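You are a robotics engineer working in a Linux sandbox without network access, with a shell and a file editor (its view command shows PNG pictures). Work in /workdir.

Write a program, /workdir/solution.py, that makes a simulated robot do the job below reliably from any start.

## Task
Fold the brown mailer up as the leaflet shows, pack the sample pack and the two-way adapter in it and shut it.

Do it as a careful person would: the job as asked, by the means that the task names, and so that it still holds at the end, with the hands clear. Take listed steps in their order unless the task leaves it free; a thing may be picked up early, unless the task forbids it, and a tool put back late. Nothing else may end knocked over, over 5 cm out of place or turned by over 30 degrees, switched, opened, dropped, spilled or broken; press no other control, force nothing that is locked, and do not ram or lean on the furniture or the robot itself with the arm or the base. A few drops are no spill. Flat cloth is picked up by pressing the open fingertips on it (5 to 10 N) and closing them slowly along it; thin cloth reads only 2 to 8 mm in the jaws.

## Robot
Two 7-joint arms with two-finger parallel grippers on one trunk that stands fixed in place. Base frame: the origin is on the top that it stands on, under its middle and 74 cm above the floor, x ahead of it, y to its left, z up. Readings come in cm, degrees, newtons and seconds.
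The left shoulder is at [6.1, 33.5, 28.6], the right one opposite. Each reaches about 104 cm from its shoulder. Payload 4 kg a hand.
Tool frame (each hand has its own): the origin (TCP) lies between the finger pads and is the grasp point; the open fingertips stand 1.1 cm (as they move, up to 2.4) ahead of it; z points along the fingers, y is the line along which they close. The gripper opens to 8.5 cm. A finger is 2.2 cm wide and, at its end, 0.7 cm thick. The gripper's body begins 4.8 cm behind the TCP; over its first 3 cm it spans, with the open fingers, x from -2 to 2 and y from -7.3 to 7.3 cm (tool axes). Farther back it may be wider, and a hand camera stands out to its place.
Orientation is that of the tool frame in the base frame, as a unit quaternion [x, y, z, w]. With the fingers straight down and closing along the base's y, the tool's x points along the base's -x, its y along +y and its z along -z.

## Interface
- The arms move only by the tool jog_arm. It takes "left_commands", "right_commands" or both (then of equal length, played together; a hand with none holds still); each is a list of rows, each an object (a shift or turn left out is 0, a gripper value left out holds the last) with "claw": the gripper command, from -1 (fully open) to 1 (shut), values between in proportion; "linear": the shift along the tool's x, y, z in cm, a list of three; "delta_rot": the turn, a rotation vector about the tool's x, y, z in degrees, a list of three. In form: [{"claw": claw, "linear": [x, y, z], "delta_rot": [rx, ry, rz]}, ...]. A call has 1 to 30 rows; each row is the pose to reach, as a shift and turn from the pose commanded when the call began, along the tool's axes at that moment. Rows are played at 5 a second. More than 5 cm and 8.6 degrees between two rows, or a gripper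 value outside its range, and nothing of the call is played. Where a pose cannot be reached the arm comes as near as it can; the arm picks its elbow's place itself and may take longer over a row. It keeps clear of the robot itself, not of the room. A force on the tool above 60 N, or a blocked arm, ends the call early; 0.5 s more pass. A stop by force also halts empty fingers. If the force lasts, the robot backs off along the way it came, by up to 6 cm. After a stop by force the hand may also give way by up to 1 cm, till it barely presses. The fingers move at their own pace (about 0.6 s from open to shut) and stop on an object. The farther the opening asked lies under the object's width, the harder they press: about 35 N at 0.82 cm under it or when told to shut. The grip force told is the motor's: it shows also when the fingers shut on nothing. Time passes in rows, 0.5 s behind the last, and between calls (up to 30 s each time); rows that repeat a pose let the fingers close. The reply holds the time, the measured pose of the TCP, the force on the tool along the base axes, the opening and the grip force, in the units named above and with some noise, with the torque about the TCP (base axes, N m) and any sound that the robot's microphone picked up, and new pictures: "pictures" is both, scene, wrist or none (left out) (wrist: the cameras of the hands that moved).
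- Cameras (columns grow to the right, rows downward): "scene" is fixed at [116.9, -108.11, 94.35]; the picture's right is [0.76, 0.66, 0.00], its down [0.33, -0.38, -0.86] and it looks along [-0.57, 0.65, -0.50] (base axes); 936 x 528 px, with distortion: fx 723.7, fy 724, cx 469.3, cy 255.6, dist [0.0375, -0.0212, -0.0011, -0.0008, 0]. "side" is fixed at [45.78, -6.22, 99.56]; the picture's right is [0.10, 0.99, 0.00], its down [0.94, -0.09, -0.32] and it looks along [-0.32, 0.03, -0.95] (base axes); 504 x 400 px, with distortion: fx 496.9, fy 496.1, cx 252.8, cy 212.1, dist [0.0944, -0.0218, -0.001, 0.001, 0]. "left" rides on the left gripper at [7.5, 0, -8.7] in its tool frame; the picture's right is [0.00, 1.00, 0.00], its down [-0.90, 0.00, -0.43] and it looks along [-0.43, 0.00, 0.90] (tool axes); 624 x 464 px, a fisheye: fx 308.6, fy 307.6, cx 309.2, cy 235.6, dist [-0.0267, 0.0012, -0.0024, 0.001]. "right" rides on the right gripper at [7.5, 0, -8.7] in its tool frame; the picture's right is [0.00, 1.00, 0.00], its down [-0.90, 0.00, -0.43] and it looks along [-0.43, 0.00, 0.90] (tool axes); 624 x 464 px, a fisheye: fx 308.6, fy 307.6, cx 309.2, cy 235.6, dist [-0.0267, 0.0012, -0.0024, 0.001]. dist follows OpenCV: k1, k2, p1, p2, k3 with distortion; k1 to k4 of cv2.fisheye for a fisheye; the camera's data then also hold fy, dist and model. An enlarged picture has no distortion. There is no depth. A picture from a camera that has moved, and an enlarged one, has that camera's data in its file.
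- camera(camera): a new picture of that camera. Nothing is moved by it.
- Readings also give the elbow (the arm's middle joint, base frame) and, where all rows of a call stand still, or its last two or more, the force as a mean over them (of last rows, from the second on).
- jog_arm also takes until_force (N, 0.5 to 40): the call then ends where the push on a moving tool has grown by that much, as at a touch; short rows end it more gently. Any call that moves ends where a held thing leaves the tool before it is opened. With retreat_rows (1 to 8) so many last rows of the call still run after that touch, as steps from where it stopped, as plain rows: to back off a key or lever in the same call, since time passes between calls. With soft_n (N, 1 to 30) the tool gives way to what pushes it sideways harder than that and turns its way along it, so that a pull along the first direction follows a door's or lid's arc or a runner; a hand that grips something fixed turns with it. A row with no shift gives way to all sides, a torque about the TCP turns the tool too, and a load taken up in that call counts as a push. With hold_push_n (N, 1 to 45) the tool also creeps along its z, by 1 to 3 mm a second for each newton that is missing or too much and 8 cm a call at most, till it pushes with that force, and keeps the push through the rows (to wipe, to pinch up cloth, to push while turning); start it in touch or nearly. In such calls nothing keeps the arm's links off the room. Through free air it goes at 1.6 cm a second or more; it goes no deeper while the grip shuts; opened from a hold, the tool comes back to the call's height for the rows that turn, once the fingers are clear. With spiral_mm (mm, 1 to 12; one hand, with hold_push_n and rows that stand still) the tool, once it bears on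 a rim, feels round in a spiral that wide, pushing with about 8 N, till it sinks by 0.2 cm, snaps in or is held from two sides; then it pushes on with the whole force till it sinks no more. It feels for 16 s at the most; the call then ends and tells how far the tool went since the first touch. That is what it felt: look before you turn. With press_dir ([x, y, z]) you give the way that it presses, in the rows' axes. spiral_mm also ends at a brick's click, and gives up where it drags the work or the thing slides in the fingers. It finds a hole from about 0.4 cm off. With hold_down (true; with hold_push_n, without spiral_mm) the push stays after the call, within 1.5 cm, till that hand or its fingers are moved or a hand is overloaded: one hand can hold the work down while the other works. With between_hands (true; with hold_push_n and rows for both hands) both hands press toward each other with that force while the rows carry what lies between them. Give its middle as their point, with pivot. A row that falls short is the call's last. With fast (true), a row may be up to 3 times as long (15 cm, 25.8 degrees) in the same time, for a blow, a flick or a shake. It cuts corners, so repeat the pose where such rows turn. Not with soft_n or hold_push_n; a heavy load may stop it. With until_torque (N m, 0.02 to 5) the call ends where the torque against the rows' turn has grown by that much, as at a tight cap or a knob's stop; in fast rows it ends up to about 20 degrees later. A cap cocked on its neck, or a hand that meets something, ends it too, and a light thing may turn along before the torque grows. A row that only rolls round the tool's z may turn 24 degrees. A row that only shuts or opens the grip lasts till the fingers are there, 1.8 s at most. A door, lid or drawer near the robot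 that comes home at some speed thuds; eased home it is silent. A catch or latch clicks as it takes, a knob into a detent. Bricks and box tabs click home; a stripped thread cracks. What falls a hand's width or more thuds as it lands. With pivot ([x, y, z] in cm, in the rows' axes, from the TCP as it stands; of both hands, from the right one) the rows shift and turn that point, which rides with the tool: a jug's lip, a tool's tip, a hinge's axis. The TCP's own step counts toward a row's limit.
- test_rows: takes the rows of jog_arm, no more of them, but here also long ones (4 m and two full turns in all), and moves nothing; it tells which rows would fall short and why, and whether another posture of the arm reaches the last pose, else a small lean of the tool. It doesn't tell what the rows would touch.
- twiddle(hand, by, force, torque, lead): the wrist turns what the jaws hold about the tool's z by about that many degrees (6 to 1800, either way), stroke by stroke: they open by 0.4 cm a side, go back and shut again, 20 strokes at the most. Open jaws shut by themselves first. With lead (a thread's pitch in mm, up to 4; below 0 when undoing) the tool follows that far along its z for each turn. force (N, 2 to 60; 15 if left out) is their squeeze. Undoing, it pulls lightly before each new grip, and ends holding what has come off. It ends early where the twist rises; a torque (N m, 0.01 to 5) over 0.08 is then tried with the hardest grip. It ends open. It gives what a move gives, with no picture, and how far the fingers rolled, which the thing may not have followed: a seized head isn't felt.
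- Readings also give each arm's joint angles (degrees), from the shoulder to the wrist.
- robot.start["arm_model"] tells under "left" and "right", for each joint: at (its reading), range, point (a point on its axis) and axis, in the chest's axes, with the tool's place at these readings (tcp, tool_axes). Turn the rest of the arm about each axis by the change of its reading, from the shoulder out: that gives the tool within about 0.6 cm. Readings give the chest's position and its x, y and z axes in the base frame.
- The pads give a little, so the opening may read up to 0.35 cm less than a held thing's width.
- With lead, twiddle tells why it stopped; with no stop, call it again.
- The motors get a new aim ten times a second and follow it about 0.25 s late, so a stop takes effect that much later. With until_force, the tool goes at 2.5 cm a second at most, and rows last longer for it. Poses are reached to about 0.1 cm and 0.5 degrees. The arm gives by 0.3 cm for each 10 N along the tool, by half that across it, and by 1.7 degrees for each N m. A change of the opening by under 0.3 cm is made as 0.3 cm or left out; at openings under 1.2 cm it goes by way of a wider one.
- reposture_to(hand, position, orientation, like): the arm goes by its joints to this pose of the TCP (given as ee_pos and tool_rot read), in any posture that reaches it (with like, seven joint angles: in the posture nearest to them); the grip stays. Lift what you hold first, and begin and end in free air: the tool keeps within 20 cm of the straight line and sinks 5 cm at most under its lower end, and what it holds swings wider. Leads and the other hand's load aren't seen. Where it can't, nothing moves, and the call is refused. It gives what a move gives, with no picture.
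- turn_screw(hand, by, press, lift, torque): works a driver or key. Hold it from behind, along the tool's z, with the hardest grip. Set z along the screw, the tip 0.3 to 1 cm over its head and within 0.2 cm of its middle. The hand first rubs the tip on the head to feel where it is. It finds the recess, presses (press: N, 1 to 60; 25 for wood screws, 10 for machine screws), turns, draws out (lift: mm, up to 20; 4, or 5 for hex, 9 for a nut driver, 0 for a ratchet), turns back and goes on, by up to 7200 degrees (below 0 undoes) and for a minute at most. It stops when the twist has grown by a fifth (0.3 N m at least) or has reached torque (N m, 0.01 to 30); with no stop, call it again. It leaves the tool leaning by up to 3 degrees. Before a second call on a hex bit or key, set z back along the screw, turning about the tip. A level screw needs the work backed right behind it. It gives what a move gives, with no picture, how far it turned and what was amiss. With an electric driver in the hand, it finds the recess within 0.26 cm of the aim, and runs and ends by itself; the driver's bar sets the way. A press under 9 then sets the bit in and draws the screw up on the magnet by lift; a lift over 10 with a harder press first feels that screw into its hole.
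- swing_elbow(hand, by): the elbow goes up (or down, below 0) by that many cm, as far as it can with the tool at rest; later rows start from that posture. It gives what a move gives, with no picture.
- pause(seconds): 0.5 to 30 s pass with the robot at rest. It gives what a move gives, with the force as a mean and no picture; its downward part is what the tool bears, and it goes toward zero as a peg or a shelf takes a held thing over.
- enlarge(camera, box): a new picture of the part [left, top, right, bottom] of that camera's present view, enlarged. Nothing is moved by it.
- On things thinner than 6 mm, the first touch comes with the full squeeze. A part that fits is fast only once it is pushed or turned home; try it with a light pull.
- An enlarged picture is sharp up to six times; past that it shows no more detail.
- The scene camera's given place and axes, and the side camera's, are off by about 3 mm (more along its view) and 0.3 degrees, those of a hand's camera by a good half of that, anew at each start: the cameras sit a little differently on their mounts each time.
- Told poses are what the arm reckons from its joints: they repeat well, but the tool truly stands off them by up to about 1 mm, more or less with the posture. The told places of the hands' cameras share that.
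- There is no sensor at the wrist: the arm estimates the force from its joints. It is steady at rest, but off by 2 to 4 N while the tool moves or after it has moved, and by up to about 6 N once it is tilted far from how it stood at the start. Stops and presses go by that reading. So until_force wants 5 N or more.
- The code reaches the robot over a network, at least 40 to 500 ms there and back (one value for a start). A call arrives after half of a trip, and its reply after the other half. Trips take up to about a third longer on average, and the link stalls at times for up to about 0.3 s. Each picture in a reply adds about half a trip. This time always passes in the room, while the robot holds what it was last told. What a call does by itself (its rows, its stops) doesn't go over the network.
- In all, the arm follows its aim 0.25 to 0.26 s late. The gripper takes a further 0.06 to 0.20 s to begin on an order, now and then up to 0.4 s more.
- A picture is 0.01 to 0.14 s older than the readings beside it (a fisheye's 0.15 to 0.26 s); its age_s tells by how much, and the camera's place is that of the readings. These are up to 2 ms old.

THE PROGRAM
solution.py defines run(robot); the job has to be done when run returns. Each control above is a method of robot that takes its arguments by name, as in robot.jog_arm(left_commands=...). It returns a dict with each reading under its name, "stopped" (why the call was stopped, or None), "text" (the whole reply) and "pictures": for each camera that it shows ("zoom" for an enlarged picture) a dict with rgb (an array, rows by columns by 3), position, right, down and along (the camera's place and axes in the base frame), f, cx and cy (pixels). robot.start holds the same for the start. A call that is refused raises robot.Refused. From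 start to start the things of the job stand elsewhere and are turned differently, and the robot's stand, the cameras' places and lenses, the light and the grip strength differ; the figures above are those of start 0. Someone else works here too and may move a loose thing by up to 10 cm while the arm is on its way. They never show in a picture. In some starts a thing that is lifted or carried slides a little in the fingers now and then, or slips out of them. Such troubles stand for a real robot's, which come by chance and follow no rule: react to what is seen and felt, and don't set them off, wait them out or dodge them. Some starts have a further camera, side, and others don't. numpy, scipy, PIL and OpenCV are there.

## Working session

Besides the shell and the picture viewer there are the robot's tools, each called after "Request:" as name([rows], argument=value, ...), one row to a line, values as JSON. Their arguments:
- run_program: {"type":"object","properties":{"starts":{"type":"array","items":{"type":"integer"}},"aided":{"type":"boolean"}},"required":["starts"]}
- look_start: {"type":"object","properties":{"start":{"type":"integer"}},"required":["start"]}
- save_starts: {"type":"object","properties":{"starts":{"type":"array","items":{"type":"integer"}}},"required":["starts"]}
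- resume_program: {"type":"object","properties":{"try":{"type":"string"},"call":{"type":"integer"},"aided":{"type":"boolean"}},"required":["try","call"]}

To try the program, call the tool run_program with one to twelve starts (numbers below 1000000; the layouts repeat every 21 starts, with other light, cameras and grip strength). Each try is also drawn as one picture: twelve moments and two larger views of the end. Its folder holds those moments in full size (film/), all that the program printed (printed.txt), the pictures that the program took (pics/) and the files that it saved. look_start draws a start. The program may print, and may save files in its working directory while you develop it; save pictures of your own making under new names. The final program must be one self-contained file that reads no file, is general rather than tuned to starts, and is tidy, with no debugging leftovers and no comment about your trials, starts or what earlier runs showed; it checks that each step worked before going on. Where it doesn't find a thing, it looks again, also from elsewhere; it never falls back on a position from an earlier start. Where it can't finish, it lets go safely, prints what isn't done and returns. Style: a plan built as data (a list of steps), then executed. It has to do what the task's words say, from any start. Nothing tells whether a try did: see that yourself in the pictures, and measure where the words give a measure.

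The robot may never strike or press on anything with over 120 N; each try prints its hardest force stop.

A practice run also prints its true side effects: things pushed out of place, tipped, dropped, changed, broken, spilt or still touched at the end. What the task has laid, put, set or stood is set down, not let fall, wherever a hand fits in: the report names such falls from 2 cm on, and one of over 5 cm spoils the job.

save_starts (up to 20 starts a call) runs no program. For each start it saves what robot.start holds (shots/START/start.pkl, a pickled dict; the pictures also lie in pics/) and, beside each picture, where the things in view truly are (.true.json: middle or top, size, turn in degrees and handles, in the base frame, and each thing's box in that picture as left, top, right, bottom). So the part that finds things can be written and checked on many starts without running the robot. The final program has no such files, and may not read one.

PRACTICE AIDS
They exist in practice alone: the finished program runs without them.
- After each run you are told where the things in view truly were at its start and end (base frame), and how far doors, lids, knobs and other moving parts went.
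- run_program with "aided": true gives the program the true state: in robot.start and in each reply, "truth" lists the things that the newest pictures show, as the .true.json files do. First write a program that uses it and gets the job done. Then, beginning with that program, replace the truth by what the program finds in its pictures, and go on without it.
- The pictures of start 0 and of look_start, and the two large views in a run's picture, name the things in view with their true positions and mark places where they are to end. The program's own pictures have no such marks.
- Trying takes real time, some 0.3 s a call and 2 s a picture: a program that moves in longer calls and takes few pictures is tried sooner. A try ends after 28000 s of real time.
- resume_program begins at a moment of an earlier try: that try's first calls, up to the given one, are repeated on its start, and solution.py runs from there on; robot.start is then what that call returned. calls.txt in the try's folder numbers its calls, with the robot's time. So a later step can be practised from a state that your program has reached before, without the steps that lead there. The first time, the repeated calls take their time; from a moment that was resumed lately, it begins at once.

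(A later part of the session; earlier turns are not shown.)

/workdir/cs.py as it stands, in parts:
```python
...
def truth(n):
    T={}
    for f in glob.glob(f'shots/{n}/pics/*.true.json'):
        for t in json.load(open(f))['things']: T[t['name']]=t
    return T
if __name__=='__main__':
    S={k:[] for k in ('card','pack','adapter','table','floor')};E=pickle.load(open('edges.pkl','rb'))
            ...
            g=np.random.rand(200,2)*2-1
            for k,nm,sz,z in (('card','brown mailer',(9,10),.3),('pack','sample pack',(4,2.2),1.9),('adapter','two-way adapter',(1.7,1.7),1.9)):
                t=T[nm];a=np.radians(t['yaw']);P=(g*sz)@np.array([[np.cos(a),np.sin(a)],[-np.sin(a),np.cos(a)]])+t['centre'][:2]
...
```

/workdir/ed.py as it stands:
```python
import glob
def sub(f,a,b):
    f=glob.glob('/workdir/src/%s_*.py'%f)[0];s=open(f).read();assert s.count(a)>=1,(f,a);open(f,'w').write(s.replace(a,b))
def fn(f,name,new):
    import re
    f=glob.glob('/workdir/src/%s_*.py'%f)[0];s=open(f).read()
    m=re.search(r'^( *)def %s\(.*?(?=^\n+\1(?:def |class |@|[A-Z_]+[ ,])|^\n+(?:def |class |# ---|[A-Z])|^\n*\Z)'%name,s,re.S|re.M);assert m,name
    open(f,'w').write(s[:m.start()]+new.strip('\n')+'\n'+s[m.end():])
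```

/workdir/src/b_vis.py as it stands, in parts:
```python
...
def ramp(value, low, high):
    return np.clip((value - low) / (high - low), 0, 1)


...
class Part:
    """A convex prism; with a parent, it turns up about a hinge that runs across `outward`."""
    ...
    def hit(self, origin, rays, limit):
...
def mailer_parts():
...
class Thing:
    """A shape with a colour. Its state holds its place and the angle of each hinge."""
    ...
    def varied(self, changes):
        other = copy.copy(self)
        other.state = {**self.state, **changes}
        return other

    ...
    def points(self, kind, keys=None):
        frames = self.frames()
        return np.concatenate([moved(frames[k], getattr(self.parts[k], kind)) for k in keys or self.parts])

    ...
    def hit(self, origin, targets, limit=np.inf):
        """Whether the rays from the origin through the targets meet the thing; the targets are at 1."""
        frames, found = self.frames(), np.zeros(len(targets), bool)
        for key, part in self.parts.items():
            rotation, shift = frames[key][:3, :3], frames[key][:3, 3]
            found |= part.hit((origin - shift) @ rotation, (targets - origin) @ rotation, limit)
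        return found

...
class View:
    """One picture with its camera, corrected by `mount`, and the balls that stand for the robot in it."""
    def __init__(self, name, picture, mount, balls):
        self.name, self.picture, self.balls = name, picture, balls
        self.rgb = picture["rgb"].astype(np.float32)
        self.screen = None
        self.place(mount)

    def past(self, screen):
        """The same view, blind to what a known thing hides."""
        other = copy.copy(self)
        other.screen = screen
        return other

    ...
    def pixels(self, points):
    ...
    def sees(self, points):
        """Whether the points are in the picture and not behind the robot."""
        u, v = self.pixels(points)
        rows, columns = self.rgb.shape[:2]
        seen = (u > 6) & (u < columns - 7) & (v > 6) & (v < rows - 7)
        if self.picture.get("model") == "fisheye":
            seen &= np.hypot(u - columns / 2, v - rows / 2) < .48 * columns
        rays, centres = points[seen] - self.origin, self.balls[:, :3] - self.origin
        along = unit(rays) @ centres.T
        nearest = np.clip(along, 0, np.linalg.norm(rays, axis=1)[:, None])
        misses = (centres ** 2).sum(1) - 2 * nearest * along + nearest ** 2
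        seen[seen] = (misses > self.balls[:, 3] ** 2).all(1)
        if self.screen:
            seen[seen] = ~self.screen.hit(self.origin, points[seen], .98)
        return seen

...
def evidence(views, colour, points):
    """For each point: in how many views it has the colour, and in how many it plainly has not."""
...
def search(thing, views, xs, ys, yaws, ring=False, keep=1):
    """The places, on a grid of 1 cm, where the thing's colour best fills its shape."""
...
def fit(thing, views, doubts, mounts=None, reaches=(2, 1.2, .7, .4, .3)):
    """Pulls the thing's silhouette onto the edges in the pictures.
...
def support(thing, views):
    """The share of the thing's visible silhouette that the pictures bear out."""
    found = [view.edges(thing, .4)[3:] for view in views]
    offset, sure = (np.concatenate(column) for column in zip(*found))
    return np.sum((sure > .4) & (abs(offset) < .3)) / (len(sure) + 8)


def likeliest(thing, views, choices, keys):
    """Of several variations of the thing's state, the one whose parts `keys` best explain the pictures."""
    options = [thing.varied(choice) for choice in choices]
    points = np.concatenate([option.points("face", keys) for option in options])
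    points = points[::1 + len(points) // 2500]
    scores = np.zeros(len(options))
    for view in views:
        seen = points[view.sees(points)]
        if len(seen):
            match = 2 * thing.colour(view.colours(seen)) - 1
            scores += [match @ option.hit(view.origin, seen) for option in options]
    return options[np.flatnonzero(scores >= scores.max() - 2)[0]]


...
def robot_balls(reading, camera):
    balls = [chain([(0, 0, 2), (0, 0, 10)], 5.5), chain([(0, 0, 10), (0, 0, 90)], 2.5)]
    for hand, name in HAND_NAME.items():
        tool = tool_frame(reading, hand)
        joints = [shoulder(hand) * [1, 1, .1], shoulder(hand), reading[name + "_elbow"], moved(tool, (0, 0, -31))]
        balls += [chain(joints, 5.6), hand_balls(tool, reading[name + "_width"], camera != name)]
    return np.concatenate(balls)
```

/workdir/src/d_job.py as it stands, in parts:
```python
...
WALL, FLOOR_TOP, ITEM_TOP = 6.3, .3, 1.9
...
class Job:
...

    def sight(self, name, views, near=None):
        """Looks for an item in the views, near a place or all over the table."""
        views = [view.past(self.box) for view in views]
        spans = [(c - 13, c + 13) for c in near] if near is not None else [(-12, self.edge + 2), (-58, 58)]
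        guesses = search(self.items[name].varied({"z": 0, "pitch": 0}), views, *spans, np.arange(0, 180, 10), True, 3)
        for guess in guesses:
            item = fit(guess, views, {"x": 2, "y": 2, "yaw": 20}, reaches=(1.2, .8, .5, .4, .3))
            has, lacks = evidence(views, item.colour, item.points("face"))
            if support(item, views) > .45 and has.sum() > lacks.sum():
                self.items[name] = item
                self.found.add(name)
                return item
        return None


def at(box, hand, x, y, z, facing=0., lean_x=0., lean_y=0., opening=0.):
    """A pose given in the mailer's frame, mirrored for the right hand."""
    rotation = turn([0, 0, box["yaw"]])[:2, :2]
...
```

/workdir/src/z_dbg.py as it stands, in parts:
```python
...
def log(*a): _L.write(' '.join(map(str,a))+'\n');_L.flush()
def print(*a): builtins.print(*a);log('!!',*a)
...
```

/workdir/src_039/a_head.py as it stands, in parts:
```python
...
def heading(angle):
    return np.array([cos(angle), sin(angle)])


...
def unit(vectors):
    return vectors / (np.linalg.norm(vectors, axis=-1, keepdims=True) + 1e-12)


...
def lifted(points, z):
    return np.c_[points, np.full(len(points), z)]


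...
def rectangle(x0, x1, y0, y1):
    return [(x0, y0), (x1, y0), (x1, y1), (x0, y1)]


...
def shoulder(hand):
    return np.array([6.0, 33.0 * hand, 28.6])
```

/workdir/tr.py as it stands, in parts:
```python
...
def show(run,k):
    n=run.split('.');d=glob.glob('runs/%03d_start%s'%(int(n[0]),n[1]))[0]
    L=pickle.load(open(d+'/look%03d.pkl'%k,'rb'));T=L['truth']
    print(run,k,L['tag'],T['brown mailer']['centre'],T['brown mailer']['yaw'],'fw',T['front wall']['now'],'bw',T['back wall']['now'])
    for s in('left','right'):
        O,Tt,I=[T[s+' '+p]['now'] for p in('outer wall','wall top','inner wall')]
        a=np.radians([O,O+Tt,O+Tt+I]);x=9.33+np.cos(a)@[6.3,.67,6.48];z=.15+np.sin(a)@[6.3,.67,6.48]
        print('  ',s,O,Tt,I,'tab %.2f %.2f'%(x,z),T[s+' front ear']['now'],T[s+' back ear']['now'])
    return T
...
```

View /workdir/runs/044_start2/film.png

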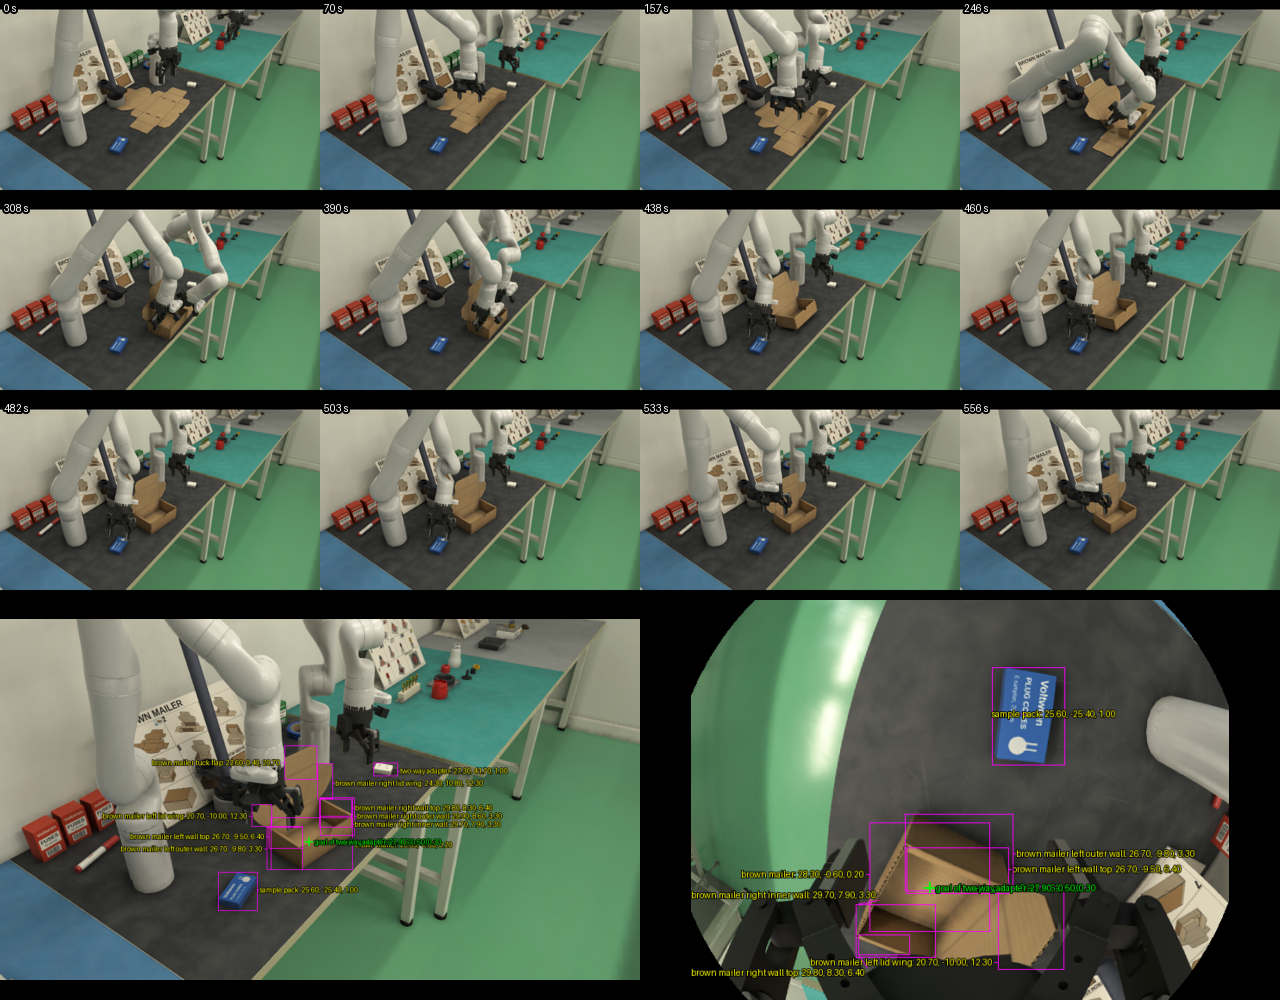

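```bash
cd /workdir && cat > lv.py <<'E'
"""lv.py RUN.START:LOOK[:item] ... -> pics/a.png crops round the item (or whole views)"""
import sys,glob,pickle,cv2,numpy as np
exec(''.join(open(f).read() for f in sorted(glob.glob('/workdir/src/[a-y]_*.py'))))
def load(spec):
    r,k=spec.split(':')[:2];n=r.split('.');d=glob.glob('/workdir/runs/%03d_start%s'%(int(n[0]),n[1]))[0]
    L=pickle.load(open(d+'/look%03d.pkl'%int(k),'rb'))
    L['views']=[View(nm,{**p,'rgb':cv2.imdecode(p['rgb'],1)},L['mounts'][nm],b) for nm,p,b in L['views']]
    box=Thing("mailer",mailer_parts(),is_card);box.state={**box.state,**L['box']};L['box']=box
    return L
if __name__=='__main__':
    rows=[]
    for s in sys.argv[1:]:
        L=load(s);nm={'s':'sample pack','t':'two-way adapter','b':'brown mailer'}[s.split(':')[2]];row=[]
        c=np.array(L['truth'][nm]['centre'],float)
        for v in L['views'][:4]:
            u,w=v.pixels(c[None]);u,w=int(u[0]),int(w[0]);r=int((9 if nm[0]!='b' else 22)*v.picture['f']/np.linalg.norm(c-v.origin))
            im=cv2.warpAffine(v.picture['rgb'],np.float32([[110/r,0,110-u*110/r],[0,110/r,110-w*110/r]]),(220,220))
            cv2.putText(im,s+' '+v.name+str(int(v.past(L['box']).sees(c[None]+[0,0,1])[0])),(2,12),0,.4,(255,255,0));row.append(im)
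        rows.append(np.hstack(row+[np.zeros((220,220,3),np.uint8)]*(3-len(row)))[:,:660])
    if len(rows)%2: rows.append(rows[0]*0)
    cv2.imwrite('/workdir/pics/a.png',np.vstack([np.hstack(rows[i:i+2]) for i in range(0,len(rows),2)])[...,::-1])
E
python3 lv.py 44.13:46:s 44.13:48:s 44.13:56:t 44.13:59:t 44.14:41:s 44.15:47:t 44.15:51:t 44.13:45:s; python3 - <<'E'
import cs,pickle
E=pickle.load(open('edges.pkl','rb'))
for n in range(20):
    T=cs.truth(n);T={t['name']:t for t in T} if isinstance(T,list) else T
    f=lambda k:'(%.0f,%.0f,%.0f)'%(*T[k]['centre'][:2],T[k]['yaw']) if k in T else '-'
    print(n,E[n] if not hasattr(E[n],'__len__') else '',f('brown mailer'),'s',f('sample pack'),'a',f('two-way adapter'),T['two-way adapter']['size'] if n==0 else '')
E
grep -h "^I" runs/044_start15/log.txt | sed -n '3,14p'
```

```text
0  (19,-5,114) s (17,-34,30) a (22,26,-167) [7.2, 4.0, 1.9]
1  (23,5,103) s (2,-20,-86) a (17,35,62) 
2  (24,11,93) s (26,-25,106) a (27,42,15) 
3  (18,-4,56) s (24,-30,92) a (21,30,39) 
4  (30,7,79) s (4,-17,-143) a (27,44,-84) 
5  (23,10,96) s (18,-33,-106) a (24,40,58) 
6  (16,6,88) s (1,-21,-21) a (22,32,-163) 
7  (30,3,110) s (23,-31,114) a (34,32,147) 
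8  (23,-5,66) s (26,-30,112) a (16,24,-3) 
9  (26,-1,113) s (18,-31,97) a (20,26,-62) 
10  (20,2,79) s (24,-37,-173) a (21,39,-174) 
11  (19,8,85) s (20,-40,122) a (23,39,111) 
12  (10,16,-98) s (23,41,149) a (19,-28,157) 
13  (24,-4,87) s (1,-22,-39) a (13,21,81) 
14  (21,-4,120) s (28,-33,-31) a (7,23,-138) 
15  (17,-12,65) s (21,-40,133) a (0,24,88) 
16  (18,-2,128) s (18,-30,105) a (24,29,-161) 
17  (18,-5,123) s (27,-32,-20) a (26,24,-91) 
18  (14,13,106) s (9,-15,31) a (-1,47,-67) 
19  (21,14,124) s (21,-23,-155) a (31,32,101) 
I 41 sample pack 20.8,-39.8,133 s0.85 true ([20.9, -39.9, 1.0], 133.0)
I 42 sample pack 20.8,-39.8,133 s0.90 true ([20.9, -39.9, 1.0], 133.0)
I 43 sample pack 20.8,-39.9,133 s0.88 true ([20.9, -39.9, 1.0], 133.0)
I 45 sample pack 25.0,-3.2,0 s0.75 true ([25.7, -3.2, 1.3], -179.0)
I 47 adapter None true ([0.3, 23.7, 1.0], 88.0)
I 48 adapter None true ([0.3, 23.7, 1.0], 88.0)
I 49 adapter None true ([0.3, 23.7, 1.0], 88.0)
I 50 adapter -10.0,8.8,22 s0.52 true ([0.3, 23.7, 1.0], 88.0)
I 51 adapter None true ([0.3, 23.7, 1.0], 88.0)
I 53 adapter 0.6,23.0,88 s0.62 true ([0.3, 23.7, 1.0], 88.0)
I 54 adapter 0.2,22.9,87 s0.71 true ([0.3, 23.7, 1.0], 88.0)
I 55 adapter 0.2,22.7,88 s0.57 true ([0.3, 23.7, 1.0], 88.0)
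```

View /workdir/pics/a.png

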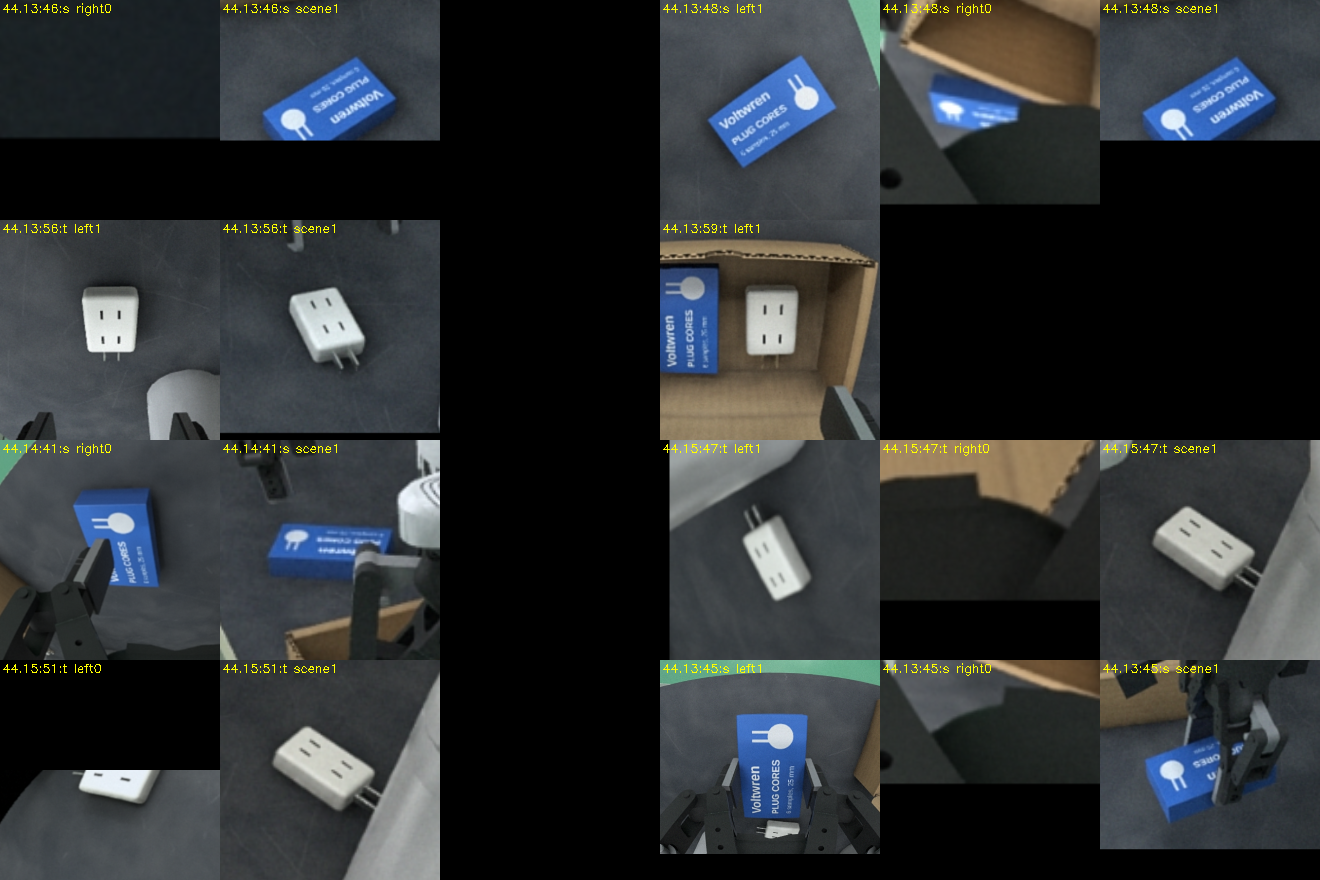

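```bash
cd /workdir && cp -r src src_044 && cat > /tmp/e.py <<'E'
import sys;sys.path.insert(0,'/workdir')
from ed import *
fn('d','sight','''
    def sight(self, name, views, near=None):
        """Looks for an item in the views, near a place or all over the table."""
        views = [view.past(self.box) for view in views]
        known = self.items[name].varied({"z": 0, "pitch": 0})
        spans = [(-12, self.edge + 2), (-58, 58)] if near is None else [(c - 13, c + 13) for c in near]
        guesses = search(known, views, *spans, np.arange(0, 180, 10), True, 8 if near is None else 3)
        items = [fit(guess, views, {"x": 2, "y": 2, "yaw": 20}, reaches=(1.2, .8, .5, .4, .3))
                 for guess in [known] * (name in self.found) + guesses]
        credits = [credit(item, views) + .15 * (name in self.found and np.linalg.norm(item.centre - known.centre) < 1)
                   for item in items]
        if max(credits) < .45:
            return None
        self.items[name] = items[np.argmax(credits)]
        self.found.add(name)
        return self.items[name]
''')
sub('b','''def likeliest(''','''def credit(item, views):
    """How well a block stands out in the pictures: by its edges, its own colour and another one round it."""
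    rim = item.points("rim")
    around = rim + 1.6 * lifted(unit(rim[:, :2] - item.centre), 0)
    around[:, 2] = item["z"]
    has, lacks = (votes.sum() for votes in evidence(views, item.colour, item.points("face")))
    stray, bare = (votes.sum() for votes in evidence([view.past(item) for view in views], item.colour, around))
    return support(item, views) * ramp(has / (has + lacks + 1), .3, .55) * ramp(stray / (stray + bare + 1), .25, .08)


def likeliest(''')
sub('b','''        self.screen = None
''','''        self.screens = []
''')
sub('b','other.screen = screen','other.screens = self.screens + [screen]')
sub('b','''        if self.screen:
            seen[seen] = ~self.screen.hit(self.origin, points[seen], .98)''','''        for screen in self.screens:
            seen[seen] = ~screen.hit(self.origin, points[seen], .98)''')
sub('b','joints = [shoulder(hand) * [1, 1, .1],','joints = [shoulder(hand) * [1, 1, 0],')
E
python3 /tmp/e.py; cat > t3.py <<'E'
from lv import *
import time
def job_of(L):
    j=Job.__new__(Job);j.box=L['box'];j.found=set()
    j.items={"sample pack": Thing("sample pack", {"body": Part(rectangle(-4.5, 4.5, -2.5, 2.5), ITEM_TOP)}, is_blue),"adapter": Thing("adapter", {"body": Part(rectangle(-2.7, 2.7, -2, 2), ITEM_TOP)}, is_white)}
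    return j
if __name__=='__main__':
  t0=time.time();n=0
  for d in sorted(glob.glob('runs/044*')):
    out=[];seen=set()
    E=[float(l.split()[1]) for l in open(d+'/log.txt') if l.startswith('E ')][0]
    for l in open(d+'/log.txt'):
        if not l.startswith('I '): continue
        k=int(l.split()[1]);L=load(f'44.{d[14:]}:{k}');name=L['tag'][6:];T=L['truth'].get({'adapter':'two-way adapter'}.get(name,name))
        key=(name,len(L['views']),tuple(np.round(L['views'][0].origin/3)))
        if key in seen or len(L['views'])<3: continue
        seen.add(key)
        if not T or T['centre'][2]>1.5: continue
        j=job_of(L);j.edge=E;it=j.sight(name,L['views']);n+=1
        c=np.array(T['centre'][:2])-(.9*heading(T['yaw']) if name=='adapter' else 0)
        e=it and min(np.linalg.norm(it.centre-c),np.linalg.norm(it.centre-2*np.array(T['centre'][:2])+c))
        out.append(f"{k}{name[0]}:"+('%.1f/%.2f'%(e,credit(it,[v.past(j.box) for v in L['views']])) if it else 'None'))
    print(d[14:],*out)
  print(n,time.time()-t0)
E
python3 t3.py
```

```text
1 1s:0.1/0.86 2a:0.2/0.79 39s:0.1/0.84 45a:22.4/0.50
13 1s:0.2/0.81 2a:0.1/0.80 40s:0.2/0.89 48s:0.1/0.85 55a:0.2/0.66
14 1s:0.1/0.91 2a:0.2/0.91 39s:0.0/0.87 49a:0.2/0.84
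15 1s:0.1/0.93 2a:0.3/0.72 41s:0.1/0.85 47a:None 49a:17.3/0.52
17 1s:0.1/0.96 2a:0.1/0.91 39s:0.1/0.89 45a:0.0/0.88
18 1s:0.1/0.96 2a:None
19 1s:0.0/0.94 2a:0.1/0.87 41s:0.1/0.89 47a:0.2/0.82
2 1s:0.1/0.96 2a:0.3/0.68 40s:0.1/0.91 48s:0.1/0.91
3 1s:0.1/0.96 2a:0.3/0.89 40s:0.1/0.86 46a:0.2/0.80
6 1s:0.1/0.87 2a:0.1/0.91 42s:0.1/0.88
39 35.69816970825195
```

```bash
cd /workdir && wc -l src/*.py && cat src/a_head.py src/c_mot.py
```

```text
   86 src/a_head.py
  382 src/b_vis.py
  193 src/c_mot.py
  168 src/d_job.py
  468 src/e_fold.py
  227 src/f_pack.py
  118 src/g_shut.py
   67 src/h_plan.py
   82 src/z_dbg.py
 1791 total
"""Folds a roll-end mailer, packs a sample pack and an adapter in it and shuts it.

Lengths are in cm, angles in degrees, forces in N. A hand is +1 (left) or -1 (right).
The mailer's frame has x along its floor and y toward its lid.
"""
import copy
import re
from collections import namedtuple

import cv2
import numpy as np
from scipy.spatial.transform import Rotation

LEFT, RIGHT = 1, -1
HANDS = (LEFT, RIGHT)
HAND_NAME = {LEFT: "left", RIGHT: "right"}


class Failed(Exception):
    """A step did not do what it should."""


def require(condition, complaint):
    if not condition:
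        raise Failed(complaint)


# ---------------------------------------------------------------- geometry

def sin(angle):
    return np.sin(np.radians(angle))


def cos(angle):
    return np.cos(np.radians(angle))


def wrap(angle):
    return (angle + 180) % 360 - 180


def heading(angle):
    return np.array([cos(angle), sin(angle)])


def bearing(vector):
    return np.degrees(np.arctan2(vector[1], vector[0]))


def unit(vectors):
    return vectors / (np.linalg.norm(vectors, axis=-1, keepdims=True) + 1e-12)


def turn(rotvec):
    return Rotation.from_rotvec(np.radians(rotvec)).as_matrix()


def rigid(rotation, shift):
    frame = np.eye(4)
    frame[:3, :3], frame[:3, 3] = rotation, shift
    return frame


def moved(frame, points):
    return np.asarray(points) @ frame[:3, :3].T + frame[:3, 3]


def lifted(points, z):
    return np.c_[points, np.full(len(points), z)]


def grid(xs, ys):
    return np.stack(np.meshgrid(xs, ys, indexing="ij"), -1).reshape(-1, 2)


def rectangle(x0, x1, y0, y1):
    return [(x0, y0), (x1, y0), (x1, y1), (x0, y1)]


def symmetric(half):
    return half + [(-x, y) for x, y in half[::-1]]


def shoulder(hand):
    return np.array([6.0, 33.0 * hand, 28.6])


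class Eyes:
    """Takes pictures and keeps the corrections of the cameras' places."""

    def __init__(self, robot, arms):
        self.robot, self.arms = robot, arms
        self.cameras = ["left", "right", "scene"] + ["side"] * ("side" in robot.start["pictures"])
        self.mounts = {name: np.zeros(6) for name in self.cameras}

    def views(self, cameras=None):
        return [View(name, self.robot.camera(camera=name)["pictures"][name], self.mounts[name],
                     robot_balls(self.arms.reading, name)) for name in cameras or self.cameras]


# ---------------------------------------------------------------- moving
# A pose is [x, y, z of the fingertips, bearing of the hand's camera, lean toward x, lean toward y, opening].

def pose(x, y, z, facing=0., lean=(0., 0.), opening=0.):
    return np.array([x, y, z, facing, *lean, opening], float)


def tool_axes(p):
    return turn([-p[5], p[4], 0]) @ turn([0, 0, p[3]]) @ np.diag([1., -1, -1])


def finger_reach(opening):
    """How far the fingertips stand ahead of the TCP."""
    return np.sqrt(32.5 - (max(opening, 0) / 2 - .6) ** 2) - 3.27


def frame_of(p):
    axes = tool_axes(p)
    return rigid(axes, p[:3] - finger_reach(p[6]) * axes[:, 2])


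def pose_of(frame, like):
    """The pose with this tool frame, with the opening and the winding of the pose `like`."""
    top = -frame[:3, 2]
    lean = unit(top[:2]) * np.degrees(np.arctan2(np.hypot(*top[:2]), top[2]))
    facing = bearing(turn([lean[1], -lean[0], 0]) @ frame[:3, 0])
    tip = frame[:3, 3] - finger_reach(like[6]) * top
    return pose(*tip, like[3] + wrap(facing - like[3]), lean, like[6])


def shifted(p, shift):
    return np.r_[p[:3] + shift, p[3:]]


def raised(p, height):
    return shifted(p, [0, 0, height])


def withdrawn(p, distance):
    return shifted(p, -distance * tool_axes(p)[:, 2])


def opened(p, opening):
    return np.r_[p[:6], opening]


def swung(p, point, rotvec):
    rotation = turn(rotvec)
    return pose_of(rigid(rotation, point - rotation @ point) @ frame_of(p), p)


def by_corner(p):
    """Raises a leaning hand so that the fingertips' lowest corner is at the pose's height."""
    axes = tool_axes(p)
    return raised(p, 1.1 * abs(axes[2, 0]) + (.75 + p[6] / 2) * abs(axes[2, 1]))


def wrist(p):
    return moved(frame_of(p), [0, 0, -30.95])


def cramp(hand, p):
    """How much nearer to its shoulder the wrist would be than the elbow allows."""
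    return 25.3 - np.linalg.norm(wrist(p) - shoulder(hand))


def winding(hand, p):
    """About how far the last joint is turned from its middle."""
    return p[3] - bearing(wrist(p) - shoulder(hand))


def eased(hand, p, way=None):
    """Leans the hand that way, or else away from its shoulder, until the arm is not cramped."""
    p, way = p.copy(), unit((p[:3] - shoulder(hand))[:2]) if way is None else way
    while cramp(hand, p) > 0 and np.hypot(*p[4:6]) < 70:
        p[4:6] += .5 * way
    return p


class Arms:
    """Moves the hands along lists of poses."""

    def __init__(self, robot):
        self.robot, self.reading, self.aim, self.clicks = robot, robot.start, {}, 0
        for hand, name in HAND_NAME.items():
            outward = bearing(self.reading[name + "_ee_pos"] - shoulder(hand))
            self.aim[hand] = pose(0, 0, 0, outward - hand * self.reading[name + "_joint angles"][6],
                                  opening=min(self.width(hand), 8.5))
        self.settle(HANDS)

    def width(self, hand):
        return self.reading[HAND_NAME[hand] + "_width"]

    def force(self, hand):
        return np.array(self.reading[HAND_NAME[hand] + "_contact_force"])

    def measured(self, hand):
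        return pose_of(tool_frame(self.reading, hand), self.aim[hand])

    def settle(self, hands):
        self.aim.update({hand: self.measured(hand) for hand in hands})

    def rows(self, paths, step):
        """Cuts the paths into rows short enough for the arms, played together."""
        paths = {hand: path if isinstance(path, list) else [path] for hand, path in paths.items()}
        rows, last = [], self.aim
        for i in range(max(map(len, paths.values()))):
            goal = {hand: path[min(i, len(path) - 1)] for hand, path in paths.items()}
            changes = [goal[hand] - last[hand] for hand in paths]
            count = int(np.ceil(max(
                max((np.linalg.norm(d[:3]) + .042 * np.hypot(*d[4:6]) + .3 * abs(d[6])) / step,
                    (abs(d[3]) + np.hypot(*d[4:6])) / 8.3, 1) for d in changes)))
            rows += [{hand: last[hand] + d * (k + 1) / count for hand, d in zip(paths, changes)}
                     for k in range(count)]
            last = goal
        return rows

    def commands(self, rows):
        commands = {}
        for hand in rows[0]:
            undo = np.linalg.inv(frame_of(self.aim[hand]))
            steps = [(undo @ frame_of(row[hand]), row[hand][6]) for row in rows]
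            commands[HAND_NAME[hand] + "_commands"] = [
                {"linear": step[:3, 3].tolist(),
                 "delta_rot": np.degrees(Rotation.from_matrix(step[:3, :3]).as_rotvec()).tolist(),
                 "claw": float(np.clip(1 - opening / 4.25, -1, 1))} for step, opening in steps]
        return commands

    def move(self, paths, step=4.5, dwell=0, holding=False, **options):
        """Plays the paths. Returns False where a touch that was asked for ended them."""
        rows = self.rows(paths, step)
        rows += rows[-1:] * dwell
        while rows:
            batch, rows = rows[:30], rows[30:]
            self.reading = self.robot.jog_arm(**self.commands(batch), **options)
            self.aim.update(batch[-1])
            stopped, text = self.reading["stopped"], self.reading["text"]
            self.clicks += text.count("click")
            if stopped or "hold_push_n" in options:
                self.settle(paths)
            require("out of reach" not in text, "an arm fell short")
            if stopped and "as was asked" in text:
                return False
            if stopped:
                require("left the tool" in text and not holding, str(stopped))
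                rest = batch[int(re.search(r"stopped in row (\d+)", text)[1]):] + rows or batch[-1:]
                rows = self.rows({hand: [row[hand] for row in rest] for hand in paths}, step)
        return True

    def uncramped(self, paths, step):
        rows = self.rows(paths, step)
        return {hand: [eased(hand, row[hand]) for row in rows] for hand in paths}

    def travel(self, paths, step=4.4, **options):
        """Moves through free air, leaning away from the shoulder where the way passes near it."""
        self.move(self.uncramped(paths, step), **options)
        self.settle(paths)

    def reaches(self, hand, path):
        """Whether the arm can follow the path from where it is."""
        rows = self.rows({hand: path}, 12)
        rows = rows[::-1 - len(rows) // 30][::-1]
        try:
            return "fall short" not in self.robot.test_rows(**self.commands(rows))["text"]
        except self.robot.Refused:
            return False

    def press(self, hand, force, rows=3):
        """Presses straight down and keeps pressing until the hand is moved."""
        down = tool_axes(self.aim[hand]).T @ [0, 0, -1]
        self.move({hand: self.aim[hand]}, dwell=rows, hold_push_n=force, hold_down=True, press_dir=down.tolist())

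    def rise(self, hand, height):
        self.move({hand: raised(self.aim[hand], height)})
        self.settle([hand])

    def wait(self, seconds):
        self.reading = self.robot.pause(seconds=seconds)
```

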